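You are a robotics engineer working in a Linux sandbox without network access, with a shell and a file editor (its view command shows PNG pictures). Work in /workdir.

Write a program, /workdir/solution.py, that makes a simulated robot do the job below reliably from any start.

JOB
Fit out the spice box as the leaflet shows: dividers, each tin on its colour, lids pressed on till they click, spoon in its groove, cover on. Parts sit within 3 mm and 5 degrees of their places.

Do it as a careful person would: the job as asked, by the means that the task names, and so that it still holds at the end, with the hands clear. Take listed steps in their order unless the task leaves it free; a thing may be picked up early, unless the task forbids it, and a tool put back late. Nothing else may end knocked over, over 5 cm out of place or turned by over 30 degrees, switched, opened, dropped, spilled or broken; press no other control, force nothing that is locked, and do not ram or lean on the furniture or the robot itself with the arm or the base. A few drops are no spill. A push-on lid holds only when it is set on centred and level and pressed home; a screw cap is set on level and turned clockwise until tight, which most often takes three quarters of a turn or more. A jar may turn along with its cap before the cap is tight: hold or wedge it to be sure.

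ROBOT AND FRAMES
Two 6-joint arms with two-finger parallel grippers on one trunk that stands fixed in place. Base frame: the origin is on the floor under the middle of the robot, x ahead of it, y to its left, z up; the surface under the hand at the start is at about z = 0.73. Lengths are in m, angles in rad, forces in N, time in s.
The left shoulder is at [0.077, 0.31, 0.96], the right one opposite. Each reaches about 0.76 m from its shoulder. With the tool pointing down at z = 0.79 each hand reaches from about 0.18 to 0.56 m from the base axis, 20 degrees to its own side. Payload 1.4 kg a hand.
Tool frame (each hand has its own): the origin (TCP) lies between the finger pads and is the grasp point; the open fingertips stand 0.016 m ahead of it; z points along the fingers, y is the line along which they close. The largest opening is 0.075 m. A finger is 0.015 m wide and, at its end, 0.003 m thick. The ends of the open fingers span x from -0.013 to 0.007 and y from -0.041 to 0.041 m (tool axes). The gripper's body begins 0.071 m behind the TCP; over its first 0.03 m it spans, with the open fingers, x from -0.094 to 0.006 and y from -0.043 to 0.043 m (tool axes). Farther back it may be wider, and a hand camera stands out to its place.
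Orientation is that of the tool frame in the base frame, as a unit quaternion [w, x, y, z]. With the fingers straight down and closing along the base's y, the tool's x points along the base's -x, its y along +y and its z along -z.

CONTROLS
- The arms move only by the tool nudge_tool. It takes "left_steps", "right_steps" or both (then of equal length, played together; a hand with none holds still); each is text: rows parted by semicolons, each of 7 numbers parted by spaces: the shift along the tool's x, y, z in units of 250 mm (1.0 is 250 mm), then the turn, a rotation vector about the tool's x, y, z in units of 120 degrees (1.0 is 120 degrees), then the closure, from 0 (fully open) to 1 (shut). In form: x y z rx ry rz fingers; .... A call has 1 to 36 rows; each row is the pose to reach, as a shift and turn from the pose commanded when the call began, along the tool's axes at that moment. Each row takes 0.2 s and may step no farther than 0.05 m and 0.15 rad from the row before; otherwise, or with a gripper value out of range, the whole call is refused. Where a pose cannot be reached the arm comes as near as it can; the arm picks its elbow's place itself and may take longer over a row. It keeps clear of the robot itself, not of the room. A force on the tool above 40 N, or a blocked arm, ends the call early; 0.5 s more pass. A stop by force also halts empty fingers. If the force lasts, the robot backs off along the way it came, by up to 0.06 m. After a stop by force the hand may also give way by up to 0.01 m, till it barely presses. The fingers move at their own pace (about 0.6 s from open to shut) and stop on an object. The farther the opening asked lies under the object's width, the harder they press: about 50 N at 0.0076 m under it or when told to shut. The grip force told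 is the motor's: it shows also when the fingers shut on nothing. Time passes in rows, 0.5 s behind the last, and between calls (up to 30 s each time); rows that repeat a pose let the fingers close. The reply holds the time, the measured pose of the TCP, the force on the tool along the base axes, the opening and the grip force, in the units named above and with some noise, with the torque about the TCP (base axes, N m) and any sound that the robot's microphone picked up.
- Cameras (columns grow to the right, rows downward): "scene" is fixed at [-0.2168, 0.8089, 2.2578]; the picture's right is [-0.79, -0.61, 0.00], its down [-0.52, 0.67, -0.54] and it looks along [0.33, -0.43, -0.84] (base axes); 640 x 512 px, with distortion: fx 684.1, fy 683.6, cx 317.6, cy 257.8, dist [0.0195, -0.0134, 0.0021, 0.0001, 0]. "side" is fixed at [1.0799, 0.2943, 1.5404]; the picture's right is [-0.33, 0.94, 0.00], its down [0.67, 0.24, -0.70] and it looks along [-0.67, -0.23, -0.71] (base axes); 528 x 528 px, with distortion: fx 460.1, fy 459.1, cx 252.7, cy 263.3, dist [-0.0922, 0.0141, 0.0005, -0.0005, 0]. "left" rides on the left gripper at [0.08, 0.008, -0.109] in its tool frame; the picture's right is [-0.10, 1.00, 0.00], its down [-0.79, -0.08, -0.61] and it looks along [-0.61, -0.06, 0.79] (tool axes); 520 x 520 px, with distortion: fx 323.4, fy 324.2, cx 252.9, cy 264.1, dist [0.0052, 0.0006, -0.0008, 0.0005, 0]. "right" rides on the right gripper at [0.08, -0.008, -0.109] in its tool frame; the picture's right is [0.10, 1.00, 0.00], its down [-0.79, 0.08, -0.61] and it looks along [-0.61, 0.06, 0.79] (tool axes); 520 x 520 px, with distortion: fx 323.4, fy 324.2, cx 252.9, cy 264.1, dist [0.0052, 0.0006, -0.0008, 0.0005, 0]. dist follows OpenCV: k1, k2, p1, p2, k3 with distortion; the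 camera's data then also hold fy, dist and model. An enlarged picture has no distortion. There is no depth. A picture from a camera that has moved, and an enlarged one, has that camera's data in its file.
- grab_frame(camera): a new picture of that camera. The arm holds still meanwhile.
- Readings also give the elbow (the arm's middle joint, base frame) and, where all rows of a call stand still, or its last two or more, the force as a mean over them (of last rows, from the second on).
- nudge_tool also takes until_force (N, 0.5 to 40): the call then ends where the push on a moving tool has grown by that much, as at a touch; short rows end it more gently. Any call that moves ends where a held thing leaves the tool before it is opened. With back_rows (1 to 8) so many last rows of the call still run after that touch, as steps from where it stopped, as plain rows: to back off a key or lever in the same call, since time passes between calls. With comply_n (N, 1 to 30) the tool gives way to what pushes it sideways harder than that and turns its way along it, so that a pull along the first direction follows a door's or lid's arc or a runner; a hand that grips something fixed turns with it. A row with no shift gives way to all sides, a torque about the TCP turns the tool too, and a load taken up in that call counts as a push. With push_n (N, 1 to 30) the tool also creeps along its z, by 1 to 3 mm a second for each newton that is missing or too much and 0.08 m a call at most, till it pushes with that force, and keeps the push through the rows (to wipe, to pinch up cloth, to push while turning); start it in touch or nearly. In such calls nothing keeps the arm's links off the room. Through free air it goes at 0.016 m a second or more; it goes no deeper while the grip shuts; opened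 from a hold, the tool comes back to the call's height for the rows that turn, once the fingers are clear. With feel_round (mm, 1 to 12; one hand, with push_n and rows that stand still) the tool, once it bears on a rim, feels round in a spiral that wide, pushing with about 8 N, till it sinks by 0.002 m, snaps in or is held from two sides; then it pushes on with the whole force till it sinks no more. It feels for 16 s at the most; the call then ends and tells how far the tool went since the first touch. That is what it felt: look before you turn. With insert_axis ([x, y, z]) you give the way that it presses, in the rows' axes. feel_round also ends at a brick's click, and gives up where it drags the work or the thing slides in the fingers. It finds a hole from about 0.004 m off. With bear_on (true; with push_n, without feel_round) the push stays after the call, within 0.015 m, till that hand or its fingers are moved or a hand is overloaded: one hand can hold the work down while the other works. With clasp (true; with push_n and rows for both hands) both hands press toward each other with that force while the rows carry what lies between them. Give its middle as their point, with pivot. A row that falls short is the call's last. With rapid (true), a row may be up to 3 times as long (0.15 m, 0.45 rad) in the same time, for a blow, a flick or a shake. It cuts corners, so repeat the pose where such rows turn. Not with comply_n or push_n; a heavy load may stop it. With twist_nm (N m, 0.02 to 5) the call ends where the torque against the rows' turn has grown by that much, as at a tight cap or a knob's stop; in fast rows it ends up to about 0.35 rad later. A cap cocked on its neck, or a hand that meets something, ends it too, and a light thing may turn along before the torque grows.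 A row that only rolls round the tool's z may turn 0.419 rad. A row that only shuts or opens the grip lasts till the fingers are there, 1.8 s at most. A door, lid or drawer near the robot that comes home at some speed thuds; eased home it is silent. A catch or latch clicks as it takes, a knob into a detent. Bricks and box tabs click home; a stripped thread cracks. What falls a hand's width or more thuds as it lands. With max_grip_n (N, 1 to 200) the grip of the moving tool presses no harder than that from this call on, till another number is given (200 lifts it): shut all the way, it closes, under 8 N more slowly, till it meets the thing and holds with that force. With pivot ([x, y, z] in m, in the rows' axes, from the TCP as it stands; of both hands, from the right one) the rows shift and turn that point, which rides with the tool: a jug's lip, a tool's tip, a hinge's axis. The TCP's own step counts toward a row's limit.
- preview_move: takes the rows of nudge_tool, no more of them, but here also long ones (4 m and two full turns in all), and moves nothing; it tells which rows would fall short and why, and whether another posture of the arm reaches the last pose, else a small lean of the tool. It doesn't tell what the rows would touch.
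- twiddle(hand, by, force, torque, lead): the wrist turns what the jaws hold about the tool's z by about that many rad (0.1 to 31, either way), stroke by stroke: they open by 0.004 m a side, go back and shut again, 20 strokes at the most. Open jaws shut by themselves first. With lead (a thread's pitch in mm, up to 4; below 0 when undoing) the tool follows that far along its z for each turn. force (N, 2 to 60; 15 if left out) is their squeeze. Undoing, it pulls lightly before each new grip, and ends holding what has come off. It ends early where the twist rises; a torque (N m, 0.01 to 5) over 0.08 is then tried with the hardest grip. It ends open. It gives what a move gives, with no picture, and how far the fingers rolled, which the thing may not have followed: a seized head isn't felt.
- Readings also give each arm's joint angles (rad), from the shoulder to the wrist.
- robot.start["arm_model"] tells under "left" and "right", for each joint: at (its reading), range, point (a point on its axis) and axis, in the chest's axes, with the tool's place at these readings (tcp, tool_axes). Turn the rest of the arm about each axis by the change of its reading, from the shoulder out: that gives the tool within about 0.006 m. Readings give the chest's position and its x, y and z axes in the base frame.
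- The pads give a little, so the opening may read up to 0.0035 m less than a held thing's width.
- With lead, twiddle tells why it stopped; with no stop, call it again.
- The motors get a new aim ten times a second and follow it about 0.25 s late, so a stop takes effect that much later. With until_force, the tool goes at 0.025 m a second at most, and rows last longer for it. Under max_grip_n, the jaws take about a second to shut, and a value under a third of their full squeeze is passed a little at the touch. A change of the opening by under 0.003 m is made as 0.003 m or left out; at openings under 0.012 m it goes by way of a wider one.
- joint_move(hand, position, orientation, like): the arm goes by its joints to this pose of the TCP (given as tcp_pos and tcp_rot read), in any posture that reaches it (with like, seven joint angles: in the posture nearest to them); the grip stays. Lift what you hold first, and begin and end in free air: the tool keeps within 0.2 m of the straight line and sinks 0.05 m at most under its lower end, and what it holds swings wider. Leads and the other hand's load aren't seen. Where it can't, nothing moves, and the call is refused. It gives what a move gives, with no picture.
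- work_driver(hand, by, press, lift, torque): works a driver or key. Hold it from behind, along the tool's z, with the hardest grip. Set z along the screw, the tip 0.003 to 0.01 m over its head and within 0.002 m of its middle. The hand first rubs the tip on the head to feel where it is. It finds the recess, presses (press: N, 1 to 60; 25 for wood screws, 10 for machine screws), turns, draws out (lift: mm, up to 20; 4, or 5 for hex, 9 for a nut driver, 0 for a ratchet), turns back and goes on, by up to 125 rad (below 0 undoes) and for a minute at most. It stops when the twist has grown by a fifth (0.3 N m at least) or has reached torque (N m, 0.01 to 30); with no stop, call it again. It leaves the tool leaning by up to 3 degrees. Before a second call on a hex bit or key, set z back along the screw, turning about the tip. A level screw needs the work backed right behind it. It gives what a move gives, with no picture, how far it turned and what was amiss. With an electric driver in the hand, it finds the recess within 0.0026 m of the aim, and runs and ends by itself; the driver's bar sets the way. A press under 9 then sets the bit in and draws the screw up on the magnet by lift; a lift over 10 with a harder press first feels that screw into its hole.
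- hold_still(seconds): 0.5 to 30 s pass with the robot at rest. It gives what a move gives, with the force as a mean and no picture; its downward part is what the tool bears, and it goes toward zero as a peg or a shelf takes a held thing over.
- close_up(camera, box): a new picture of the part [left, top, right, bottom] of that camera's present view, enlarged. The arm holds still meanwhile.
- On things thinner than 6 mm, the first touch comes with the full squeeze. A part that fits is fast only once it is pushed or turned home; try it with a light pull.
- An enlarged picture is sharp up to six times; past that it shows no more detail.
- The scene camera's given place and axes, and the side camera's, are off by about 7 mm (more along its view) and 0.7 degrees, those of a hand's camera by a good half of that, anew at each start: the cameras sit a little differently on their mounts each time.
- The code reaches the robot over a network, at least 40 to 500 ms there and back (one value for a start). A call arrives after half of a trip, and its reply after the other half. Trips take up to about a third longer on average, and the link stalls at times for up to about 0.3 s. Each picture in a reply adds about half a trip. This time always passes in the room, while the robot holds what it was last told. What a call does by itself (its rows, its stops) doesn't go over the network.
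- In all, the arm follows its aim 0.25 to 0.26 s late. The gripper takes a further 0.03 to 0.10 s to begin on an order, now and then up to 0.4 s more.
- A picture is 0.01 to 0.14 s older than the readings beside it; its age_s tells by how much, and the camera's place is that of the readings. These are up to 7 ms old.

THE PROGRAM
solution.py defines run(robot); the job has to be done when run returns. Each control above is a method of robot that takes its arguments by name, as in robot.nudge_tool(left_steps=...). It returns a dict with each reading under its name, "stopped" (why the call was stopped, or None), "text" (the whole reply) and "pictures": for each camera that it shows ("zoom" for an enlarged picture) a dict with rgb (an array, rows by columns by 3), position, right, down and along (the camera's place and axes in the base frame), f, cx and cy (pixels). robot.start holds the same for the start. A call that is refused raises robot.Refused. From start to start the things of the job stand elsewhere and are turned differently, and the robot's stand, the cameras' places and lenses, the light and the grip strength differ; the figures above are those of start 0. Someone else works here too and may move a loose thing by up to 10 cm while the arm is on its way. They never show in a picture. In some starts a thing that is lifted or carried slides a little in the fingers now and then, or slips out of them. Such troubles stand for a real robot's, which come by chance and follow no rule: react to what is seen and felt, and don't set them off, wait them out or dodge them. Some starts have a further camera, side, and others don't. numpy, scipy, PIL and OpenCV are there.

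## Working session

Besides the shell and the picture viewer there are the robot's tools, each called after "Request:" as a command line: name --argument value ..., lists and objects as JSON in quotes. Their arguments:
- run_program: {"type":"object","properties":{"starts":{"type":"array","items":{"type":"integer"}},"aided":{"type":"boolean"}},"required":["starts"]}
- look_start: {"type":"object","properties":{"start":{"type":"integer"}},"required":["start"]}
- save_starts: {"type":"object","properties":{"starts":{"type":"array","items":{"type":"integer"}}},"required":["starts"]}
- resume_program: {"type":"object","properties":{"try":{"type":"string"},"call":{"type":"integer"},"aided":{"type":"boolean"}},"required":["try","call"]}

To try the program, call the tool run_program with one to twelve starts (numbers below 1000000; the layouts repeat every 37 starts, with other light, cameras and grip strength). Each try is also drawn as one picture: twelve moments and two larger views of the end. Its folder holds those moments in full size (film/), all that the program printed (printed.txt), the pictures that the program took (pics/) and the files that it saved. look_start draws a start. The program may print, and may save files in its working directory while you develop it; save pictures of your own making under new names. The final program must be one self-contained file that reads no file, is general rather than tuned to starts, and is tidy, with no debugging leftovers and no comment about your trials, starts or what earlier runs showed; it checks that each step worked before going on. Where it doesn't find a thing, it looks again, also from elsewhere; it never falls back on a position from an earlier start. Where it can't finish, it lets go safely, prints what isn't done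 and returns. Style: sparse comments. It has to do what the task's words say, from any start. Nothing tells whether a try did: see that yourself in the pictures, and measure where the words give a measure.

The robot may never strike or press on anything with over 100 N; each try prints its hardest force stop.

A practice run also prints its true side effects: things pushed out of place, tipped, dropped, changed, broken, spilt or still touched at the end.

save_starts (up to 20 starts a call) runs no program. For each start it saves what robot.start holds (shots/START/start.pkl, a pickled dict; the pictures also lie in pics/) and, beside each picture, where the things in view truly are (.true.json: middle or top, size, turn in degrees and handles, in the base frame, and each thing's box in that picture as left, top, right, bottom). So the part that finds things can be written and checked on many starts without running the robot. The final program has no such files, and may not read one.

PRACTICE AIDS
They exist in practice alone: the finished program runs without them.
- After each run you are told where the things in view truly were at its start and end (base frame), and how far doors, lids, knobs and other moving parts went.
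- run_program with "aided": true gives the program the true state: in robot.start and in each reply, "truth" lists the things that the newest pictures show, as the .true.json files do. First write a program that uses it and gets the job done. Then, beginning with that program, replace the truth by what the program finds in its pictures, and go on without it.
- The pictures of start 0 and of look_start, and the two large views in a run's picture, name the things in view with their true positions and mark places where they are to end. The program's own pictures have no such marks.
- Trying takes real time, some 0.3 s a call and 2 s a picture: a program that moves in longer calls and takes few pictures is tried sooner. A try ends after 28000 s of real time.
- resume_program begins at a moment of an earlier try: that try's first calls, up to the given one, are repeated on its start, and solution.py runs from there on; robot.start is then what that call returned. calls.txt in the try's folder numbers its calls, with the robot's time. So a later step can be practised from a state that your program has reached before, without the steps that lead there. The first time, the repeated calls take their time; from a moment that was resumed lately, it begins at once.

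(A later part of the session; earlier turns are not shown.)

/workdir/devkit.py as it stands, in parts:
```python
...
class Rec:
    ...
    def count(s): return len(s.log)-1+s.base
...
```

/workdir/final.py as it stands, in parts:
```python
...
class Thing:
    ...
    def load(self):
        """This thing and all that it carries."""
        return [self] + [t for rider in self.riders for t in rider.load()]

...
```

```bash
cd /workdir; cat > tmp/sl.py <<'EOF'
import sys,pickle,numpy as np
np.set_printoptions(precision=3,suppress=True,linewidth=200)
for run,c,arm,name in [('043_start5',826,'left','cover'),('044_start13',704,'left','spoon'),('044_start45',295,'left','fennel'),('044_start62',604,'left','spoon'),('044_start65',237,'right','cardamom')]:
    L=pickle.load(open(f'/workdir/runs/{run}/log.pkl','rb')); print(run)
    for i in range(c-2,c+2):
        n,k,r,_=L[i]
        if 't' in r and arm+'_tcp_pos' in r:
            print('  ',i,n,'rows',k.get(arm+'_steps','').count(';')+1,'t',r['t'],r[arm+'_tcp_pos'],r[arm+'_opening'],r.get('heard'),[(x['centre'],x['yaw'],x['tilt']) for x in r.get('truth',[]) if name in x['name']],'|',r['stopped'])
    print(L[c][2]['text'][:400])
EOF
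./py tmp/sl.py
```

```text
043_start5
   824 nudge_tool rows 5 t 1719.5 [0.4806, 0.4075, 0.8119] 0.023 None [([0.483, 0.408, 0.779], -95.0, 1)] | None
   826 nudge_tool rows 14 t 1722.4 [0.4784, 0.3902, 0.895] 0.0 None [([0.494, 0.411, 0.768], -94.0, 0)] | stopped in row 4 (left hand): the held thing left the tool; the commanded pose is now the measured one
   827 nudge_tool rows 1 t 1723.5 [0.4793, 0.3905, 0.8956] 0.0 None [([0.494, 0.411, 0.768], -94.0, 0)] | None
t: 1722.4
left_tcp_pos: [0.4784, 0.3902, 0.895]
left_tcp_rot: [0.004, -0.52, 0.854, 0.023]
left_wrist_force: [1.4, 0.1, 0.5]
left_moment: [-0.01, -0.01, 0.03]
left_opening: 0.0
left_grip_force: 41.6
left_joint angles: [-0.271, 0.785, 0.0, 1.066, 1.297, 1.616, 0.826]
left_elbow: [0.259, 0.355, 1.1471]
right_tcp_pos: [0.3296, -0.1506, 1.0209]
right_tcp_rot: [0.294, -0.488, 0.803, 0.175]
right_wrist_
044_start13
   702 nudge_tool rows 2 t 1389.4 [0.3185, 0.2487, 0.7549] 0.0203 None [([0.322, 0.247, 0.739], 110.0, 8)] | None
   703 nudge_tool rows 2 t 1390.8 [0.3177, 0.2491, 0.7549] 0.0051 None [([0.321, 0.247, 0.739], 110.0, 7)] | None
   704 nudge_tool rows 5 t 1393.0 [0.3171, 0.2489, 0.7719] 0.0 None [([0.323, 0.246, 0.739], 111.0, 8)] | stopped in row 5 (left hand): the held thing left the tool; the commanded pose is now the measured one
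   705 nudge_tool rows 18 t 1397.3 [0.3187, 0.2487, 0.858] 0.0 None [([0.323, 0.246, 0.739], 111.0, 8)] | None
t: 1393.0
left_tcp_pos: [0.3171, 0.2489, 0.7719]
left_tcp_rot: [0.072, 0.575, 0.815, -0.036]
left_wrist_force: [-0.6, 0.4, -0.7]
left_moment: [-0.04, -0.01, 0.0]
left_opening: 0.0
left_grip_force: 38.2
left_joint angles: [0.258, 0.307, 0.0, 2.388, 0.337, 1.454, -0.963]
left_elbow: [0.1561, 0.2741, 1.2121]
right_tcp_pos: [0.286, -0.3054, 0.9993]
right_tcp_rot: [0.013, 0.021, 1.0, 0.015]
right_wrist
044_start45
   293 nudge_tool rows 2 t 551.6 [0.3503, 0.1334, 0.7786] 0.0453 None [([0.355, 0.135, 0.751], 73.0, 0)] | None
   294 nudge_tool rows 5 t 553.2 [0.3507, 0.1336, 0.7975] 0.0453 None [([0.355, 0.135, 0.77], 73.0, 0)] | None
   295 nudge_tool rows 13 t 555.4 [0.379, 0.1221, 0.9019] 0.0 None [([0.38, 0.226, 0.754], -130.0, 7)] | stopped in row 4 (left hand): the held thing left the tool; the commanded pose is now the measured one
   296 nudge_tool rows 1 t 556.2 [0.3792, 0.1223, 0.9024] 0.0 None [([0.38, 0.226, 0.754], -130.0, 7)] | None
t: 555.4
left_tcp_pos: [0.379, 0.1221, 0.9019]
left_tcp_rot: [0.218, 0.251, 0.941, -0.061]
left_wrist_force: [-0.2, -1.5, 0.0]
left_moment: [-0.03, -0.04, 0.0]
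left_opening: 0.0
left_grip_force: 40.0
left_joint angles: [0.506, 0.157, 0.0, 1.991, 0.538, 1.56, -0.012]
left_elbow: [0.114, 0.2699, 1.2211]
right_tcp_pos: [0.303, -0.3086, 1.0016]
right_tcp_rot: [0.091, 0.036, 0.995, -0.013]
right_wrist_
044_start62
   602 nudge_tool rows 2 t 1087.9 [0.2183, 0.1716, 0.763] 0.0037 None [([0.209, 0.19, 0.745], -69.0, 7)] | None
   603 nudge_tool rows 5 t 1089.5 [0.2195, 0.1709, 0.779] 0.0037 None [([0.21, 0.189, 0.761], -70.0, 7)] | None
   604 nudge_tool rows 12 t 1092.4 [0.2932, 0.1155, 0.8415] 0.0 None [([0.289, 0.137, 0.763], -86.0, 0)] | stopped in row 11 (left hand): the held thing left the tool; the commanded pose is now the measured one
   605 nudge_tool rows 5 t 1093.9 [0.2934, 0.1156, 0.8588] 0.0 None [([0.289, 0.137, 0.763], -86.0, 0)] | None
t: 1092.4
left_tcp_pos: [0.2932, 0.1155, 0.8415]
left_tcp_rot: [-0.099, 0.7, 0.702, 0.082]
left_wrist_force: [0.2, 1.0, 1.6]
left_moment: [-0.02, 0.08, 0.05]
left_opening: 0.0
left_grip_force: 40.1
left_joint angles: [0.848, 0.534, 0.0, 1.789, 1.028, 1.721, -0.705]
left_elbow: [0.1618, 0.1839, 1.1872]
right_tcp_pos: [0.302, -0.1572, 1.0076]
right_tcp_rot: [0.243, -0.609, 0.733, 0.18]
right_wrist_f
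044_start65
   235 nudge_tool rows 2 t 473.5 [0.3296, -0.1177, 0.7768] 0.0452 None [([0.332, -0.132, 0.751], -86.0, 0)] | None
   236 nudge_tool rows 5 t 475.2 [0.3303, -0.1176, 0.7942] 0.0452 None [([0.333, -0.131, 0.767], -86.0, 0)] | None
   237 nudge_tool rows 16 t 477.7 [0.3103, -0.0663, 0.9064] 0.0 thud [([0.325, -0.087, 0.751], -75.0, 0)] | stopped in row 6 (right hand): the held thing left the tool; the commanded pose is now the measured one
   238 nudge_tool rows 1 t 478.6 [0.3119, -0.0647, 0.9084] 0.0 None [([0.325, -0.087, 0.751], -75.0, 0)] | None
t: 477.7
left_tcp_pos: [0.2693, 0.4291, 1.0]
left_tcp_rot: [0.022, -0.031, 0.999, 0.01]
left_wrist_force: [0.5, 0.1, 0.5]
left_moment: [-0.01, -0.01, 0.04]
left_opening: 0.0584
left_grip_force: 0.0
left_joint angles: [-0.48, 0.009, 0.0, 1.731, 1.353, 1.571, -0.419]
left_elbow: [0.0802, 0.3099, 1.2239]
right_tcp_pos: [0.3103, -0.0663, 0.9064]
right_tcp_rot: [0.02, -0.374, 0.926, 0.044]
right_wrist_
```

```bash
cd /workdir; F(){ sed 's/|[^|]*| F/F/' runs/044_start$1/notes.txt; }; echo == 13; F 13 | awk '/^spoon/{f=1} f' | cut -c1-150 | head -70; echo; echo == 69;  F 69 | head -42 | cut -c1-170
```

```text
== 13
spoon left relay cost 0.11 lean 0 bend 2.08 1.41 t 1359.8 call 691
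 one 0.95/110 -0.1 -1.7 7.3 1.1 -0.3 -2.0
 seen 0.71/245 -2.6 -1.0 4.6 5.3 7.1 -2.0 z 6.0 c 698
 seen 0.72/84 -0.0 -0.0 3.1 -0.0 -0.0 -0.1 z 9.1 c 700
 down -3.8 [-0.1, 0.9, 2.6]
 trim 2 0.0 -0.8 -1.1 -0.2
 grip 0.0051 53.9
SHORT t: 1393.0
TROUBLE the left hand has lost its hold c 704
 find spoon 0 2 0.78 c 710
spoon left relay cost 0.10 lean 0 bend 2.06 1.41 t 1409.4 call 710
 one 0.93/108 -0.9 0.3 6.8 1.2 -0.1 -2.5
 seen 0.68/237 -2.7 1.3 4.2 10.6 6.4 -2.7 z 6.0 c 716
 seen 0.78/90 0.2 -0.1 2.7 -0.0 -0.0 0.1 z 8.7 c 718
 down -3.7 [-0.4, 0.6, 3.4]
 trim 3 -0.1 0.1 0.9 -0.0
 grip 0.0051 53.8
spoon right rake cost 9.98 lean 46 bend 2.29 0.00 t 1449.3 call 727
 one 0.96/111 2.4 -0.2 -1.4 1.1 0.1 -0.4
 seen 0.70/242 5.1 0.5 -3.3 1.5 0.3 -0.1 z -3.3 c 734
 seen 0.87/72 -1.3 0.3 1.4 -0.0 -0.1 -0.3 z -1.9 c 736
 down -0.2 [-9.5, -10.6, 23.0]
 trim 1 -0.1 -1.1 0.8 -0.4
 grip 0.007 54.0
 draw lid of the purple tin right cost 2.94 r 0.745 [ -44.2 -106.     0. ]
 seen 0.98/91 0.8 0.7 -1.6 0.0 -0.0 -0.0 z -2.2 c 741
 seen 0.75/42 -2.4 0.9 0.2 -0.0 -0.0 -0.0 z -2.0 c 743
 down 3.4 [-2.1, -0.4, 2.7]
 trim 6 1.8 -0.3 3.3 -0.1
  peek down 0.81 lid in spoon frame [ 30.  -19.   -5.8] moved 4.3 1.4 0.9 -0.0 -0.0 -0.0 c 750
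   miss [-0.3 -2.9 -0.1] [9.5, 3.8, -2.2]
   miss [-1.9 -3.9 -0.8] [0.5, -0.3, -2.8]
   miss [-0.4  0.7 -0.3] [7.9, 2.7, -2.9]
   miss [-0.3  0.5 -0.1] [8.3, 2.8, -2.1]
   miss [-0.8  0.7 -0.5] [7.9, 2.8, -2.1]
  peek end 0.20 lid in spoon frame [ 20.8 -20.9  -7.6] moved -47.2 -110.1 -0.3 -0.0 0.1 -0.0 c 756
 find lid of the purple tin 0 2 0.86 c 766
spoon right rake cost 9.53 lean 46 bend 2.27 0.00 t 1539.1 call 766
 one 0.95/110 -1.6 0.6 -1.1 1.0 0.3 0.2
 seen 0.92/318 -2.2 0.4 -1.1 1.6 0.4 0.5 z -1.1 c 772
 seen 0.92/76 1.1 0.6 -0.6 -0.0 -0.1 0.0 z -1.6 c 774
 down -0.5 [-4.9, -6.2, 14.3]
 trim 1 0.1 0.6 0.5 -0.3
 grip 0.0074 54.2
 draw lid of the purple tin right cost 2.32 r 0.742 [ -47.8 -104.5    0. ]
 seen 0.97/91 3.0 2.7 -0.8 0.0 -0.1 -0.0 z -2.1 c 779
 seen 0.78/50 6.0 3.7 -0.8 -0.0 -0.1 -0.0 z -2.8 c 781
 down 3.2 [4.4, 1.3, -0.3]
 trim 3 1.1 1.6 -0.8 0.0
  peek down 0.73 lid in spoon frame [ 26.  -18.8 -14. ] moved 6.1 -0.6 0.3 -0.0 -0.0 -0.0 c 785
   miss [-6.7 -2.5 -7.3] [-5.0, -0.5, 2.5]
   miss [ -8.6  -8.9 -12.2] [-1.6, 1.1, 1.7]
   miss [6.8 6.6 4.4] [8.8, 2.4, -2.0]
   miss [4.6 3.8 4.2] [8.0, 2.0, -3.8]
   miss [3.4 2.7 4.1] [8.1, 2.4, -3.4]
  peek end 0.48 lid in spoon frame [ 35.7 -14.8 -10.8] moved -37.1 -102.6 -0.0 0.0 0.1 -0.0 c 791
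 find lid of the purple tin 0 2 0.85 c 801
TROUBLE the lid of the purple tin is out of reach c 801
TROUBLE the lid of the purple tin is out of reach c 801
TROUBLE the lid of the purple tin is out of reach c 801
TROUBLE the lid of the purple tin is out of reach c 801
TROUBLE the lid of the purple tin is out of reach c 801
TROUBLE the lid of the purple tin is out of reach c 801
TROUBLE the lid of the purple tin is out of reach c 801
TROUBLE the lid of the purple tin is out of reach c 801
TROUBLE the lid of the purple tin is out of reach c 801
TROUBLE the lid of the purple tin is out of reach c 801

== 69
survey ['rac54', 'red58', 'yel59', 'gre69', 'blu66', 'bla53', 'pur68', 'lid95', 'lid93', 'lid89', 'lid87', 'lid83', 'lid80', 'spo62', 'cov47']
long divider left final cost 0.34 lean 5 bend 1.87 1.08 t 67.6 call 41
 rack 0.83/620 -1.5 2.9 1.0 -0.0 0.1 0.1
 seen 0.88/213 -0.1 0.1 -0.1 -0.0 0.0 -0.1 z 7.7 c 43
 seen 0.61/150 -0.9 0.9 -0.2 -0.0 0.0 0.1 z 7.5 c 45
 down 0.7 [-0.3, 0.2, 2.2]
 trim 0 1.0 0.7 -0.7 -0.0
 grip 0.0042 54.8
  obs -0.8 0.6 54.0 0.2 -0.2 1.1 | 0.83/324 0.5 0.1 0.6 -0.0 -0.2 0.2 F 3.1 c 51
  obs 0.2 -0.4 32.7 0.1 0.3 -0.1 | 0.81/315 0.5 0.2 0.5 0.1 -0.2 0.2 F 0.6 c 54
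  obs 4.9 0.3 24.2 0.1 -2.4 0.2 | 0.83/305 0.9 0.2 1.1 0.1 -2.1 0.3 F 1.5 c 57
  obs 2.4 0.5 23.5 0.1 -2.7 0.1 | 0.84/304 1.1 0.2 1.2 0.1 -2.9 0.3 F 3.8 c 60
  obs 3.2 0.3 18.0 0.5 -6.3 0.1 | 0.86/303 2.2 0.1 2.8 0.2 -8.8 0.2 F 5.6 c 63
  obs 4.3 0.0 13.9 0.2 -9.0 0.3 | 0.83/273 3.8 0.2 5.3 0.3 -17.3 0.1 F 7.0 c 66
  obs 3.0 0.0 12.2 -0.1 -4.3 0.1 | 0.50/165 4.2 0.2 6.1 0.3 -20.9 -0.0 F 12.5 c 69
SHORT t: 137.4
TROUBLE stopped in row 3 (left hand): the force on the tool passed its limit at 44 N (the readings are from after the stop); the commanded pose is now the measured one c 
SHORT t: 139.4
  obs -23.2 12.0 50.7 0.4 -4.0 0.7 | 0.77/271 4.6 0.1 7.8 0.4 -24.5 0.2 F 0.3 c 75
SHORT t: 148.8
  obs -30.0 9.6 31.9 -0.4 -0.8 0.1 | 0.78/272 3.8 0.3 8.0 0.5 -24.3 0.3 F 1.1 c 78
SHORT t: 150.4
  obs -29.2 9.3 30.4 -0.3 -1.2 0.1 | 0.72/249 4.8 0.1 8.2 0.5 -24.8 0.2 F 1.8 c 81
SHORT t: 152.0
  obs -28.4 9.2 29.3 -0.2 -1.1 0.2 | 0.75/259 4.6 0.2 7.9 0.5 -24.7 0.2 F 2.2 c 84
SHORT t: 153.5
  obs -27.2 8.6 29.5 -0.2 -1.3 0.1 | 0.76/265 4.5 0.1 7.8 0.6 -24.6 0.1 F 6.1 c 87
SHORT t: 155.1
  obs -26.9 8.7 28.7 0.0 -0.6 0.4 | 0.79/273 4.5 0.2 7.7 0.6 -23.9 0.1 F 6.9 c 90
SHORT t: 156.6
  obs -26.1 8.0 22.8 0.4 2.7 0.3 | 0.62/223 4.2 0.1 5.6 0.6 -20.2 0.2 F 7.5 c 93
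SHORT t: 158.2
  obs -18.2 4.7 17.2 0.6 8.8 0.6 | 0.89/326 2.4 0.2 4.7 0.5 -12.0 0.1 F 6.3 c 96
  obs -24.9 6.7 15.2 1.6 9.4 1.6 | 0.67/244 1.6 -0.1 2.6 0.5 -7.5 0.3 F 12.7 c 99
  obs -25.0 6.5 14.8 1.5 9.2 1.4 | 0.66/243 0.7 -0.1 1.5 0.5 -3.8 0.4 F 20.3 c 102
TROUBLE the long divider does not go into its slots c 102
  obs -8.4 0.6 43.9 -0.7 2.5 0.3 | 0.74/284 -1.0 -0.5 -3.1 0.5 -2.5 0.2 F -1.0 c 107
  obs 6.9 -2.6 35.4 0.3 -0.3 -0.2 | 0.76/282 0.9 0.1 2.6 0.5 -2.7 0.1 F 1.8 c 110
  obs -5.0 -0.7 24.8 -0.5 2.1 0.2 | 0.84/311 0.2 0.2 2.5 0.5 -1.1 0.2 F 2.5 c 113
  obs -0.3 0.7 20.2 -0.1 1.3 0.1 | 0.85/308 0.2 0.2 2.5 0.5 -1.1 0.2 F 1.0 c 116
  obs -0.1 0.4 9.6 -0.3 0.5 0.1 | 0.88/302 0.1 0.3 2.5 0.5 -1.1 0.2 F 1.8 c 119
  obs -0.6 -0.0 -0.0 -0.1 0.1 -0.1 | 0.93/243 -0.1 0.3 2.6 0.5 -1.1 0.2 F 2.0 c 122
```

```bash
cd /workdir; cat src/find.py src/tones.py; sed -n 1,136p src/shapes.py; sed -n 165,175p src/shapes.py
```

```text
from shapes import *  #dev

AREA = (0.12, 0.86, -0.52, 0.62)


def patch(x0, x1, y0, y1, step):
    return lattice((x0, y0), (x1, y1), step)


def disc(r1, step, r0=0.0):
    P = patch(-r1, r1, -r1, r1, step)
    return P[(np.hypot(*P.T) <= r1 * 1.01) & (np.hypot(*P.T) >= r0)]


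class Plan:
    """Views laid onto level planes and averaged, where patterns of materials can be sought."""

    def __init__(self, views, area=AREA, cell=0.004, edge=0.19):
        self.views, self.cell, self.edge = views, cell, int(edge / cell) + 1
        xs, ys = (np.arange(a - self.edge * cell, b + self.edge * cell, cell) for a, b in (area[:2], area[2:]))
        self.xy = np.stack(np.meshgrid(xs, ys, indexing="ij"), -1)
        self.planes, self.layers = {}, {}

    def plane(self, view, height, radius=0):
        """The cells that a view sees at this height, their pixels and their weights."""
        P = np.insert(self.xy.reshape(-1, 2), 2, TABLE + height, 1)
        level = unit(view.T[:3, 3] - P) * [1, 1, 0]
        X = apply(inv(view.T), P + radius * unit(level))
        uv = view.pixels(X)
        cells = np.flatnonzero(view.clear(uv) & (X[:, 2] > 0.03))
        weight = np.clip(0.4 / np.linalg.norm(X[cells], axis=1), 0, 1) ** 2
        if radius:
            weight *= np.clip(3 * np.linalg.norm(level[cells], axis=1) - 0.6, 0, 1)
        return cells.astype(np.int32), (np.rint(uv[cells]) @ [1, view.w]).astype(np.int32), weight.astype(np.float32)

    def layer(self, material, z):
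        """How like the material things look at height z; at (z, r), on the near side of an upright drum."""
        if z not in self.planes:
            self.planes[z] = [self.plane(view, *np.atleast_1d(z)) for view in self.views]
        if (material, z) not in self.layers:
            total, seen = (np.full(self.xy.size // 2, prior, np.float32) for prior in (0.015, 0.05))
            for view, (cells, pixels, weight) in zip(self.views, self.planes[z]):
                total[cells] += weight * likeness(view, material, pixels)
                seen[cells] += weight
            self.layers[material, z] = (total / seen).reshape(self.xy.shape[:2])
        return self.layers[material, z]

    def scores(self, pattern, yaw=0.0):
        b, (n, m) = self.edge, self.xy.shape[:2]
        score = np.ones((n - 2 * b, m - 2 * b), np.float32)
        for material, z, points, weight in pattern:
            layer, total = self.layer(material, z), np.zeros_like(score)
            for i, j in np.rint(points @ rot(UP * yaw)[:2, :2].T / self.cell).astype(int):
                total += layer[b + i:n - b + i, b + j:m - b + j]
            score *= (total / len(points) * 0.95 + 0.05) ** weight
        return score

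    def bare(self):
        """The places where the table shows nothing but its wood."""
        return self.xy[self.layer("bare", 0.0) > 0.55]

    def seek(self, pattern, yaws=(0.0,), count=1, apart=0.04, taken=None):
        """The best places for a pattern, as (score, x, y, yaw); taken(xy) tells which are ruled out."""
        stack = np.array([self.scores(pattern, yaw) for yaw in yaws])
        best, turn, found = stack.max(0), stack.argmax(0), []
        xy = self.xy[self.edge:-self.edge, self.edge:-self.edge]
        if taken:
            best[taken(xy.reshape(-1, 2)).reshape(best.shape)] = -9
        for _ in range(count):
            at = np.unravel_index(np.argmax(best), best.shape)
            found.append((float(best[at]), *xy[at], yaws[turn[at]]))
            best[np.linalg.norm(xy - xy[at], axis=2) < apart] = -9
        return found


def bars(half, ys, step=0.008):
    return np.vstack([patch(-half, half, y, y, step) for y in ys])


def border(x, y, step):
    return np.vstack([bars(x, (-y, y), step), bars(y, (-x, x), step)[:, ::-1]])


BOX_PATTERN = ([(colour, FLOOR, disc(0.014, 0.014) + at, 0.08) for colour, at in SPOTS.items()]
               + [("felt", 0.028, bars(0.05, (-0.085, -0.073), 0.012), 0.25),
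                  ("brown", 0.034, border(0.093, 0.0815, 0.015) - [0, 0.0185], 0.27)])
FRAME_PATTERN = [("felt", 0.028, bars(0.05, (-0.085, -0.073), 0.012), 0.35),
                 ("brown", 0.034, border(0.093, 0.0815, 0.015) - [0, 0.0185], 0.4),
                 ("table", 0.03, border(0.125, 0.113, 0.03) - [0, 0.0185], 0.25)]
LID_PATTERN = [("steel", 0.008, disc(0.02, 0.004, 0.014), 0.5), ("knob", 0.018, disc(0.004, 0.004), 0.3),
               ("table", 0.008, disc(0.04, 0.008, 0.033), 0.2)]
RACK_PATTERN = [("brown", 0.008, bars(0.048, [-0.017]), 0.25), ("brown", 0.008, bars(0.048, [0.017]), 0.25),
                ("table", 0.028, bars(0.048, (-0.034, 0, 0.034)), 0.2), ("table", 0.008, border(0.072, 0.068, 0.016), 0.3)]
COVER_PATTERN = [("brown", 0.051, border(0.094, 0.082, 0.024), 0.4), ("brass", 0.064, disc(0.006, 0.004), 0.3),
                 ("table", 0.051, border(0.108, 0.098, 0.024), 0.3)]
SPOON_PATTERN = [("steel", 0.008, patch(-0.048, 0.02, 0, 0, 0.004), 0.3), ("steel", 0.008, disc(0.007, 0.004) + [0.038, 0], 0.3),
                 ("table", 0.008, patch(-0.048, 0.016, 0.014, 0.014, 0.008), 0.2),
                 ("table", 0.008, patch(-0.048, 0.016, -0.014, -0.014, 0.008), 0.2)]
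LEAFLET_PATTERN = [("paper", 0.012, patch(0.007, 0.007, -0.2, 0.2, 0.016), 0.3),
                   ("paper", 0.05, np.array([[0.029, y] for y in (-0.195, -0.17, -0.03, 0.025, 0.17, 0.195)]), 0.3),
                   ("table", 0.0, patch(-0.008, -0.008, -0.2, 0.2, 0.016), 0.2),
                   ("table", 0.012, np.array([[x, y] for x in (0, 0.016) for y in (-0.23, 0.23)]), 0.2)]


def tin_pattern(colour):
    return [(FILLINGS[colour], 0.035, disc(0.012, 0.004), 0.4), (colour, (0.019, 0.0237), disc(0.004, 0.004), 0.4),
            ("table", 0.035, disc(0.048, 0.008, 0.04), 0.2)]
from core import *  #dev

# Log colour of each material: red less green, blue less green, green less the table's; then their spreads.
MATERIALS = {
    "table": (0.16, -0.29, 0.0, 0.06, 0.09, 0.6),
    "red": (0.9, -0.1, -0.9, 0.28, 0.15, 0.6),
    "yellow": (0.19, -1.15, -0.1, 0.12, 0.35, 0.7),
    "green": (-0.55, -0.53, -0.3, 0.3, 0.2, 0.6),
    "blue": (-0.33, 0.45, -0.55, 0.25, 0.25, 0.6),
    "purple": (0.35, 0.52, -0.75, 0.18, 0.28, 0.6),
    "black": (0.02, -0.01, -1.0, 0.09, 0.12, 0.5),
    "felt": (0.9, 0.2, -1.1, 0.3, 0.15, 0.6),
    "brown": (0.36, -0.17, -0.75, 0.15, 0.1, 0.45),
    "steel": (-0.02, 0.0, 0.05, 0.08, 0.1, 0.5),
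    "paper": (0.01, -0.03, 0.1, 0.07, 0.1, 0.5),
    "knob": (0.0, 0.0, -0.85, 0.1, 0.12, 0.3),
    "brass": (0.18, -0.75, 0.0, 0.15, 0.25, 0.7),
    "cinnamon": (0.45, -0.26, -0.68, 0.08, 0.08, 0.35),
    "ginger": (0.18, -0.38, -0.08, 0.05, 0.06, 0.35),
    "seeds": (-0.05, -0.5, -0.18, 0.09, 0.09, 0.45),
    "pepper": (0.05, -0.02, -1.12, 0.06, 0.07, 0.35),
    "cloves": (0.21, -0.07, -1.05, 0.06, 0.07, 0.35),
}
FILLINGS = {"red": "cinnamon", "yellow": "ginger", "green": "seeds", "blue": "seeds", "black": "pepper",
            "purple": "cloves"}


def tones(view):
    """Log colours with the camera's cast and exposure taken out, judged by the table's wood."""
    logs = np.log(cv2.GaussianBlur(view.img, (0, 0), 0.8) + 10)
    out = np.dstack([logs[..., 0] - logs[..., 1], logs[..., 2] - logs[..., 1], logs[..., 1]])
    some = out[::4, ::4][(view.blocked[::4, ::4] == 0) & (view.img[::4, ::4].max(2) < 250)]
    some, wood = some[some[:, 2] > np.log(70)], np.array([0.16, -0.29, np.log(140)])
    found = wood
    for radius in (0.2, 0.12, 0.1):
        near = some[np.linalg.norm(some[:, :2] - found[:2], axis=1) < radius]
        found = np.median(near, 0) if len(near) > 150 else found
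    return (out - found + [*wood[:2], 0]).astype(np.float32)


def likeness(view, material, pixels):
    """How like a material these pixels are; the table is bare where it shows no edges."""
    if view.tones is None:
        colours = tones(view)
        light = cv2.GaussianBlur(colours[..., 2], (0, 0), 1.2)
        edges = cv2.dilate(np.abs(light - cv2.GaussianBlur(light, (0, 0), 3)), np.ones((5, 5), np.uint8))
        view.tones = np.dstack([colours, edges]).reshape(-1, 4).astype(np.float16)
    seen = view.tones[pixels].astype(np.float32)
    m = np.array(MATERIALS["table" if material == "bare" else material], np.float32)
    like = 1 / (1 + (np.sum(((seen[:, :3] - m[:3]) / m[3:]) ** 2, 1) / 2) ** 3)
    return like / (1 + (seen[:, 3] / 0.05) ** 4) if material == "bare" else like
from fit import *  #dev
from tones import *  #dev

TABLE = 0.73
FLOOR = 0.01
NECK = 0.035
SPOTS = {"red": (0.06, 0.03), "yellow": (0.0, 0.03), "green": (-0.06, 0.03),
         "blue": (0.06, -0.03), "black": (0.0, -0.03), "purple": (-0.06, -0.03)}
FINGER = np.array([[6.3, 23.5, -52.4], [5.5, 7.7, -12.4], [5.4, 2.9, 15.2], [4.4, 0.5, 15.7],
                   [-6.1, 0.5, 15.7], [-18.9, 0.45, 1.25], [-54, 2.7, -38.6]]) / 1000


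def finger_shape(opening):
    s = Shape()
    for side in (1, -1):
        V = ((FINGER + [0, opening / 2, 0]) * [1, side, 1])[::side]
        for a, b in zip(V, V[1:]):
            s.line(a, b, [1, 0, 0], [1, 0, 0], crease=LIGHTER, step=0.0012 if max(a[2], b[2]) > 0.01 else 0.003)
    return s


def gripper_parts(opening):
    """Convex sets of points, in the tool's frame, that hold the fingers and the gripper's body."""
    parts = [np.array([[x, y, z] for x in (-0.09, 0.006) for y in (-0.05, 0.05) for z in (-0.069, -0.11)])]
    for side in (1, -1):
        V = np.vstack([FINGER, [[0.007, 0.002, -0.07], [0.007, 0.025, -0.07], [-0.07, 0.025, -0.07],
                                [-0.07, 0.002, -0.07], [0.0055, 0, -0.0124], [-0.031, 0, -0.0124]]])
        V = (V + [0, opening / 2, 0]) * [1, side, 1]
        parts += [V[V[:, 2] > -0.013], V[V[:, 2] < -0.012]]
    return parts


@functools.cache
def hand_points(opening):
    """Points on the hand in the tool's frame, and how much room each one wants."""
    z = np.r_[15.7, 13:-12:-3, -16:-71:-9] / 1000
    back = np.interp(-z, -FINGER[4:, 2], FINGER[4:, 0])
    thick = np.interp(-z, -FINGER[2::-1, 2], FINGER[2::-1, 1])
    finger = np.array([[0.0055 + (b - 0.0055) * s, opening / 2 + t * k, h]
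                       for h, b, t in zip(z, back, thick) for s in np.linspace(0, 1, 5) for k in (0, 1)])
    body = np.vstack([lattice((-0.094, -0.045, -0.2), (0.006, 0.045, -0.071), 0.022),
                      lattice((0.03, -0.03, -0.15), (0.1, 0.03, -0.1), 0.022)])
    finger = np.vstack([finger, lattice((-0.08, opening / 2, -0.08), (0, opening / 2 + 0.022, -0.065), 0.022)])
    P = np.vstack([finger, finger * [1, -1, 1], body])
    return P, np.clip(-0.1 * P[:, 2], 0, 0.01)


def lattice(low, high, step):
    axes = [np.linspace(a, b, int((b - a) / step + 1.5)) for a, b in zip(low, high)]
    return np.stack(np.meshgrid(*axes), -1).reshape(-1, len(axes))


def oblong(x0, x1, y0, y1):
    return np.array([[x0, y0], [x1, y0], [x1, y1], [x0, y1]])


def contrast(inside, outside):
    """The direction of the change in log colour from one material to another."""
    a, b, light = np.subtract(MATERIALS[outside][:3], MATERIALS[inside][:3])
    return unit([light + a, light, light + b])


def box_shape():
    """The box, from the middle of its six spots on its floor."""
    s = Shape()
    s.trust = 3
    for colour, at in SPOTS.items():
        s.ring(0.0228, 0, crease=contrast(colour, "table"), face="paint", at=at, n=28)
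    s.trust = 1
    s.outline(oblong(-0.0878, 0.0878, -0.0578, 0.0578), 0, crease=-LIGHTER, face="paint")
    s.trust = 0.3
    s.outline(oblong(-0.0877, 0.0877, -0.0578, 0.0578), 0.028, rim=LIGHTER, crease=LIGHTER, face="mouth")
    s.outline(oblong(-0.0621, 0.0621, -0.0943, -0.064), 0.028, rim=ANY, crease=LIGHTER, face="mouth")
    lip, shoulder = oblong(-0.0932, 0.0932, -0.0998, 0.0632), oblong(-0.0994, 0.0994, -0.106, 0.0694)
    s.outline(lip, 0.0278, crease=-LIGHTER)
    s.trust = 0.6
    s.outline(lip, 0.0278, rim=LIGHTER, face="above slope")
    s.outline(shoulder, 0.02, rim=LIGHTER, crease=-LIGHTER, face="below slope")
    s.corners(shoulder, -FLOOR, 0.019, LIGHTER)
    s.trust = 0.1
    s.outline(shoulder, -FLOOR, rim=LIGHTER, face="foot")
    for x0, x1, y0, y1, z in [(-93, -88, -99.5, 63, 27.5), (88, 93, -99.5, 63, 27.5),
                              (-93, 93, 58, 63, 27.5), (-93, 93, -64, -58, 27.5),
                              (-93, 93, -99.5, -94.5, 27.5), (-99, -93, -106, 69, 20),
                              (93, 99, -106, 69, 20), (-99, 99, 63, 69, 20),
                              (-99, 99, -106, -94.5, 20), (-99, 99, -106, 69, 0)]:
        s.block(np.array([x0, y0, -10]) / 1000, np.array([x1, y1, z]) / 1000)
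    return s


def tin_shape(colour):
    s = Shape()
    label = LIGHTER if colour == "black" else contrast(colour, "table")
    s.ring(0.02367, 0.0075, crease=label, face="band", n=36)
    s.ring(0.02367, 0.031, crease=-label, face="band", n=36)
    s.ring(0.021, 0.0416, crease=LIGHTER, rim=-LIGHTER, face="mouth")
    s.ring(0.0227, 0.0416, rim=-LIGHTER, crease=-LIGHTER)
    s.drums += [(0.022, 0, 0.0417), (0.0234, 0, 0.0345)]
    return s


def lid_shape():
    s = Shape()
    s.ring(0.02505, 0.00835, rim=WARMER, crease=-LIGHTER, n=80)
    s.ring(0.00705, 0.0233, rim=LIGHTER, n=24)
    s.walls.append((0.00715, 0.018, 0.023, LIGHTER))
    s.drums += [(0.0056, 0.008, 0.017), (0.007, 0.017, 0.023), (0.0245, 0, 0.0082)]
    return s


def divider_shape(half, notches=()):
    """A divider, from the middle of its lower edge; without notches on top it has one below."""
    s, foot = Shape(), oblong(-half, half, -0.0024, 0.0024)
    ends = [-half, *(x + dx for x in notches for dx in (-0.003, 0.003)), half]
    for x0, x1 in zip(ends[::2], ends[1::2]):
        s.outline(oblong(x0 + 0.0002, x1 - 0.0002, -0.0024, 0.0024), 0.0258, rim=ANY, crease=-LIGHTER, step=0.0015)
    s.outline(foot, 0.0002, rim=ANY, face="foot", step=0.003)
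    s.corners(foot, 0.001, 0.025, ANY)
    low = 0.014 if notches else 0.001
    for x, side in itertools.product(ends[1:-1] or (-0.003, 0.003), (1, -1)):
        s.line((x, side * 0.0024, low), (x, side * 0.0024, low + 0.011), (0, side, 0), (0, side, 0), crease=ANY, step=0.0015)
    s.block((-half + 0.0005, -0.0021, 0.0005), (half - 0.0005, 0.0021, 0.0255))
    return s


def rack_shape():
    s = Shape()
    s.outline(oblong(-0.054, 0.054, -0.0475, 0.0475), 0.006, rim=contrast("brown", "table"))
    for x0, x1 in ((-0.0475, -0.0365), (0.0365, 0.0475)):
        for y0, y1 in ((-0.0475, -0.0375), (-0.0305, -0.0035), (0.0035, 0.0305), (0.0375, 0.0475)):
            s.outline(oblong(x0, x1, y0, y1), 0.016, crease=-LIGHTER, rim=ANY)
            s.block((x0 + 0.001, y0 + 0.001, 0), (x1 - 0.001, y1 - 0.001, 0.015))
    s.block((-0.053, -0.0465, 0), (0.053, 0.0465, 0.005))
    return s



def leaflet_shape():
    """The leaning leaflet and its stand as steps, from the middle of its lower edge."""
    s = Shape()
    for z in np.arange(0, 0.26, 0.02):
        s.block((0.577 * z, -0.215, 0), (0.25, 0.215, z + 0.02))
    return s
```

```bash
cd /workdir; F(){ sed 's/|[^|]*| F/F/' runs/044_start$1/notes.txt; }; echo == 13; F 13 | sed -n 15,42p | cut -c1-120; echo == 48; F 48 | awk '/^short div/{exit} {print}' | grep -vE "miss|trim|grip|down|others" | cut -c1-120 | head -75
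```

```text
== 13
  rests 0.1 1.1 0.1 2.1 -0.0 -0.1 | 0.88/428 | 0.71/405 -0.0 0.1 -0.2 0.0 -0.0 -0.0 0.82/410 -0.6 0.5 2.0 -0.0 0.1 -0.1 
   self/others 0.88/426:-0.1,-0.2
short divider left final cost 0.33 lean 0 bend 1.95 1.28 t 148.3 call 71
 rack 0.83/408 -0.1 1.4 0.5 -0.0 0.1 -0.3
 seen 0.93/154 -0.8 -0.0 -0.1 -0.0 0.0 -0.0 z 8.7 c 73
 seen 0.74/123 -0.7 0.3 -0.2 -0.0 -0.0 0.1 z 8.5 c 75
 down 0.1 [-1.0, -0.3, 2.4]
 trim 0 -0.3 0.8 -0.1 0.1
 grip 0.0043 54.0
  obs 1.5 -2.5 50.0 -0.2 -3.3 1.0 | 0.91/95 1.9 -0.4 -0.5 -0.3 -3.7 0.4 F 1.7 c 81
  obs 0.9 1.1 33.6 -0.1 -0.2 -0.3 | 0.70/81 1.9 -0.4 -0.6 -0.3 -3.8 0.4 F 2.8 c 84
  obs 0.5 3.9 26.9 0.6 -1.9 0.0 | 0.76/83 2.2 -0.3 -0.8 -0.3 -5.6 0.4 F 9.7 c 87
  obs -0.1 2.3 26.9 0.9 -2.1 -0.0 | 0.68/75 2.4 -0.3 -1.0 -0.3 -6.5 0.4 F 10.4 c 90
  obs -4.4 -1.4 24.2 0.4 -0.8 0.1 | 0.78/83 2.4 -0.4 -1.1 -0.3 -7.5 0.4 F 5.1 c 93
  obs -5.0 -0.9 21.2 0.1 2.3 -0.1 | 0.79/85 2.4 -0.5 -1.0 -0.3 -6.9 0.4 F 9.5 c 96
  obs -5.0 -0.8 21.0 0.2 2.4 -0.0 | 0.75/81 2.4 -0.5 -1.0 -0.3 -6.9 0.4 F 15.2 c 99
  obs -4.9 -0.7 21.0 -0.1 2.2 0.1 | 0.85/93 2.5 -0.5 -1.0 -0.3 -7.1 0.4 F 16.5 c 102
TROUBLE the short divider does not go into its slots c 102
  obs -2.1 -1.3 49.3 -0.2 -0.4 0.6 | 0.82/94 2.6 -0.6 -1.4 -0.3 -7.5 0.4 F 2.6 c 106
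  obs -1.2 1.4 33.2 -0.0 0.6 0.1 | 0.77/89 2.3 -0.5 -1.4 -0.3 -6.7 0.4 F 1.5 c 109
  obs -0.3 4.6 27.4 0.9 0.1 -0.2 | 0.71/77 2.4 -0.4 -1.5 -0.3 -6.8 0.3 F 8.2 c 112
  obs -0.2 0.9 26.8 0.8 -0.5 0.4 | 0.67/74 2.6 -0.4 -1.6 -0.3 -7.6 0.3 F 9.4 c 115
  obs 0.7 -0.6 20.6 0.5 -1.0 -0.1 | 0.75/82 2.7 -0.4 -1.7 -0.3 -8.0 0.3 F 0.1 c 118
  obs 0.5 -0.6 9.1 -0.3 -0.6 -0.1 | 0.83/83 2.6 -0.3 -1.8 -0.3 -8.0 0.3 F 0.5 c 121
  obs 0.5 -0.2 -0.8 -0.3 -0.8 -0.1 | 0.93/74 2.8 -0.4 -2.0 -0.3 -8.7 0.3 F 5.5 c 124
  rests 1.4 0.1 0.1 0.0 -0.4 -0.2 | 0.92/260 | 0.77/632 0.0 0.0 -0.0 0.0 -0.0 -0.0 0.85/669 0.2 0.0 1.6 -0.0 0.0 0.0 c 1
   self/others 0.92/259:1.4,0.1
short divider left final cost 0.63 lean 0 bend 2.08 0.89 t 265.1 call 129
== 48
survey ['rac57', 'red63', 'yel62', 'gre67', 'blu59', 'bla62', 'pur64', 'lid91', 'lid90', 'lid89', 'lid83', 'lid77', 'lid
 draw box left cost -1.64 r 0.560 [-45.4  21.   -0. ]
 seen 0.74/462 -1.4 1.5 0.3 -0.0 0.1 0.2 z 10.3 c 43
 seen 0.66/362 2.7 -0.8 -0.0 -0.0 -0.0 -0.3 z 10.3 c 45
 find box 0 2 0.73 c 59
long divider left final cost 1.58 lean 15 bend 1.70 0.75 t 118.0 call 59
 rack 0.81/641 -1.2 3.5 0.9 0.0 -0.0 0.1
 seen 0.96/247 -0.1 0.1 -0.1 -0.0 -0.0 -0.0 z 6.8 c 61
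 seen 0.79/202 1.0 1.1 -0.1 -0.0 -0.0 -0.3 z 6.7 c 63
  obs -1.8 -1.3 53.8 -0.1 0.4 1.1 | 0.88/326 -0.1 -0.1 0.8 0.1 -0.1 0.0 F 1.6 c 69
  obs 2.4 -2.4 34.4 -0.3 -0.1 -0.3 | 0.92/326 0.2 -0.0 1.0 0.2 -0.2 0.1 F 2.9 c 72
  obs 0.2 1.5 21.8 0.6 3.9 -0.7 | 0.92/310 -1.1 -0.0 -0.0 0.3 3.7 -0.1 F 4.5 c 75
  obs -2.1 1.5 15.0 0.8 8.4 -0.6 | 0.94/263 -3.7 0.0 -1.9 0.3 11.9 -0.3 F 10.1 c 78
  obs -2.2 1.4 13.9 0.3 9.0 -0.5 | 0.97/216 -6.6 0.2 -2.4 0.4 21.6 -0.4 F 15.9 c 81
  obs -2.2 1.5 13.8 0.4 9.0 -0.4 | 0.99/192 -10.0 0.2 -3.5 0.3 31.7 -0.5 F 19.3 c 84
TROUBLE the long divider does not go into its slots c 84
  obs -9.6 -5.4 46.5 0.2 3.1 0.2 | 0.74/175 -13.6 0.0 -2.5 0.4 34.2 -0.4 F 1.3 c 88
  obs 5.8 1.6 31.1 -0.4 0.1 0.0 | 0.78/186 -13.7 -0.1 -2.8 0.3 34.1 -0.4 F 2.8 c 91
  obs 2.2 1.0 26.7 0.4 -1.5 -0.5 | 0.84/190 -13.7 -0.1 -2.9 0.4 33.9 -0.4 F 2.3 c 94
  obs -0.7 1.0 25.9 0.6 -1.9 -0.3 | 0.87/193 -13.7 -0.1 -3.0 0.4 33.8 -0.5 F 5.9 c 97
  obs -1.5 1.1 25.9 0.6 -2.1 0.2 | 0.85/188 -13.7 -0.1 -2.9 0.4 33.6 -0.5 F 4.0 c 100
  obs 0.3 2.0 25.8 0.6 -2.2 0.2 | 0.81/179 -13.6 -0.2 -2.9 0.4 33.4 -0.5 F 5.2 c 103
  obs 0.5 -2.5 25.8 -0.3 -2.3 0.5 | 0.86/192 -13.7 -0.2 -2.8 0.4 33.3 -0.6 F 5.1 c 106
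  obs -0.0 -0.6 25.8 -0.2 -2.3 -0.0 | 0.86/190 -13.7 -0.2 -2.8 0.4 33.3 -0.6 F 3.3 c 109
  obs -0.6 0.3 25.6 -0.2 -2.5 0.2 | 0.85/188 -13.8 -0.3 -2.7 0.4 33.1 -0.7 F 6.1 c 112
  obs 1.0 0.2 25.7 0.7 -2.5 -0.7 | 0.85/186 -13.7 -0.3 -2.7 0.4 33.0 -0.6 F 3.5 c 115
  obs 0.7 -0.2 25.4 0.5 -2.6 -0.6 | 0.83/183 -13.6 -0.3 -2.7 0.5 32.8 -0.6 F 4.5 c 118
  obs 0.4 0.0 25.5 0.5 -2.5 -0.1 | 0.86/189 -13.6 -0.3 -2.7 0.5 32.7 -0.6 F 1.4 c 121
  obs 0.5 -1.6 25.2 -0.6 -2.8 0.7 | 0.87/192 -13.6 -0.3 -2.6 0.5 32.5 -0.7 F 4.0 c 124
  obs 0.4 0.4 25.0 0.6 -2.9 -0.5 | 0.85/189 -13.4 -0.3 -2.7 0.5 32.3 -0.7 F 2.4 c 127
  obs -0.6 0.1 25.7 0.3 -2.5 -0.2 | 0.84/188 -13.5 -0.3 -2.6 0.5 32.2 -0.7 F 3.5 c 130
  obs 1.2 -0.2 24.8 0.5 -3.1 -0.2 | 0.86/189 -13.3 -0.3 -2.5 0.5 31.8 -0.7 F 2.8 c 133
TROUBLE the long divider does not go into its slots c 133
  obs 0.5 -4.5 53.2 -0.4 -0.5 -0.5 | 0.79/187 -13.9 -0.4 -2.5 0.5 31.7 -0.8 F 2.3 c 137
  obs 1.2 -2.1 31.5 -0.2 0.4 0.0 | 0.83/194 -13.8 -0.3 -2.2 0.5 31.4 -0.8 F 2.9 c 140
  obs 3.9 4.2 26.4 0.6 -2.4 -0.9 | 0.83/185 -13.9 -0.4 -2.3 0.5 31.0 -0.8 F 1.1 c 143
  obs 1.9 1.5 25.5 0.7 -3.0 -0.1 | 0.84/185 -13.8 -0.4 -2.3 0.5 30.8 -0.8 F 2.2 c 146
  obs 2.1 -0.5 24.8 0.6 -3.4 -0.2 | 0.83/188 -13.7 -0.4 -2.2 0.6 30.2 -0.9 F 2.3 c 149
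  obs 0.4 1.2 24.7 0.8 -3.5 0.1 | 0.80/187 -13.5 -0.4 -2.2 0.6 29.3 -0.9 F -1.2 c 152
  obs -0.8 -1.1 25.6 0.5 -2.9 0.1 | 0.79/186 -13.3 -0.4 -2.1 0.6 28.9 -0.9 F 2.0 c 155
  obs 0.3 1.5 25.8 0.8 -2.7 0.0 | 0.79/187 -13.3 -0.4 -2.1 0.6 28.8 -0.9 F 4.0 c 158
  obs 0.2 0.2 25.9 0.6 -2.7 0.1 | 0.81/192 -13.1 -0.4 -2.0 0.7 28.6 -0.9 F 3.3 c 161
  obs 0.6 -0.8 24.4 0.5 -3.5 0.0 | 0.79/191 -12.9 -0.3 -2.0 0.7 27.8 -0.9 F 2.0 c 164
  obs 0.0 -0.7 24.4 0.4 -3.5 -0.1 | 0.79/190 -12.5 -0.3 -1.8 0.7 26.9 -0.9 F 2.2 c 167
  obs 0.8 -0.9 24.5 0.7 -3.5 -0.0 | 0.83/202 -12.4 -0.3 -1.8 0.7 26.4 -0.8 F 2.3 c 170
  obs -0.6 -0.6 24.6 0.4 -3.3 -0.0 | 0.77/196 -12.0 -0.3 -1.6 0.8 25.4 -0.9 F 2.4 c 173
  obs -0.7 2.5 25.4 0.6 -2.9 0.3 | 0.75/189 -11.9 -0.3 -1.5 0.8 24.9 -0.8 F 3.2 c 176
  obs 0.1 -0.8 24.7 0.5 -3.5 -0.1 | 0.76/195 -11.5 -0.3 -1.4 0.9 23.8 -0.8 F 2.8 c 179
  obs 0.4 1.0 25.1 0.5 -3.2 0.0 | 0.77/203 -11.2 -0.3 -1.4 0.9 23.1 -0.8 F 1.9 c 182
TROUBLE the long divider does not go into its slots c 182
  obs 1.2 -3.5 53.1 -0.1 -0.0 -0.1 | 0.75/206 -9.3 -0.6 -1.9 1.1 23.3 -0.8 F 1.9 c 186
  obs 0.4 -1.4 32.4 -0.1 -0.0 -0.1 | 0.75/209 -9.1 -0.7 -1.9 1.1 23.2 -0.8 F 1.7 c 189
  obs 6.5 4.1 27.7 0.6 -1.7 -0.6 | 0.80/218 -8.8 -0.6 -1.9 1.1 23.1 -0.8 F 3.5 c 192
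  obs 1.9 1.4 24.8 0.8 -3.5 0.1 | 0.84/225 -8.3 -0.6 -2.0 1.2 22.5 -0.7 F 2.6 c 195
  obs -0.2 0.6 23.4 0.6 -4.2 -0.1 | 0.83/226 -7.8 -0.5 -1.8 1.1 20.9 -0.8 F 1.9 c 198
  obs 6.7 2.6 20.3 0.7 -6.7 -0.3 | 0.81/232 -6.7 -0.7 -1.4 1.1 16.4 -0.8 F 4.8 c 201
  obs 11.4 2.8 17.1 0.6 -9.1 -0.2 | 0.88/286 -1.1 -0.5 -0.3 1.1 9.0 -0.6 F 4.2 c 204
  obs 11.4 3.5 15.4 0.7 -10.0 -0.3 | 0.87/290 0.1 -0.2 1.5 1.1 2.0 -0.4 F 8.5 c 207
  obs 10.5 4.3 14.8 0.8 -9.8 -0.1 | 0.94/324 0.9 0.3 3.0 1.0 -4.8 -0.0 F 11.4 c 210
TROUBLE the long divider does not go into its slots c 210
  obs -3.4 -8.6 50.5 -0.7 0.2 -0.5 | 0.93/342 1.1 0.3 3.1 0.8 -4.7 0.1 F 0.7 c 214
  obs 3.4 2.2 32.6 0.6 -0.4 -0.0 | 0.93/333 0.9 0.2 2.9 0.8 -4.7 0.1 F 0.4 c 217
  obs 0.2 0.5 23.0 0.2 -0.3 -0.1 | 0.94/325 1.1 0.2 3.0 0.8 -5.0 0.1 F 0.2 c 220
  obs -0.1 -0.4 9.8 -0.1 -0.2 -0.1 | 0.89/284 1.2 0.2 3.1 0.8 -5.0 0.1 F 1.3 c 223
  obs 0.1 -0.3 0.0 0.2 -0.1 -0.1 | 0.90/208 1.1 0.2 3.1 0.8 -5.0 0.1 F 3.0 c 226
  rests -0.2 0.5 0.0 2.1 -0.0 -0.1 | 0.92/443 | 0.80/577 -0.0 0.1 0.0 -0.1 0.0 -0.0 0.86/490 -0.0 -0.4 -0.0 -0.1 0.1 -0.
```

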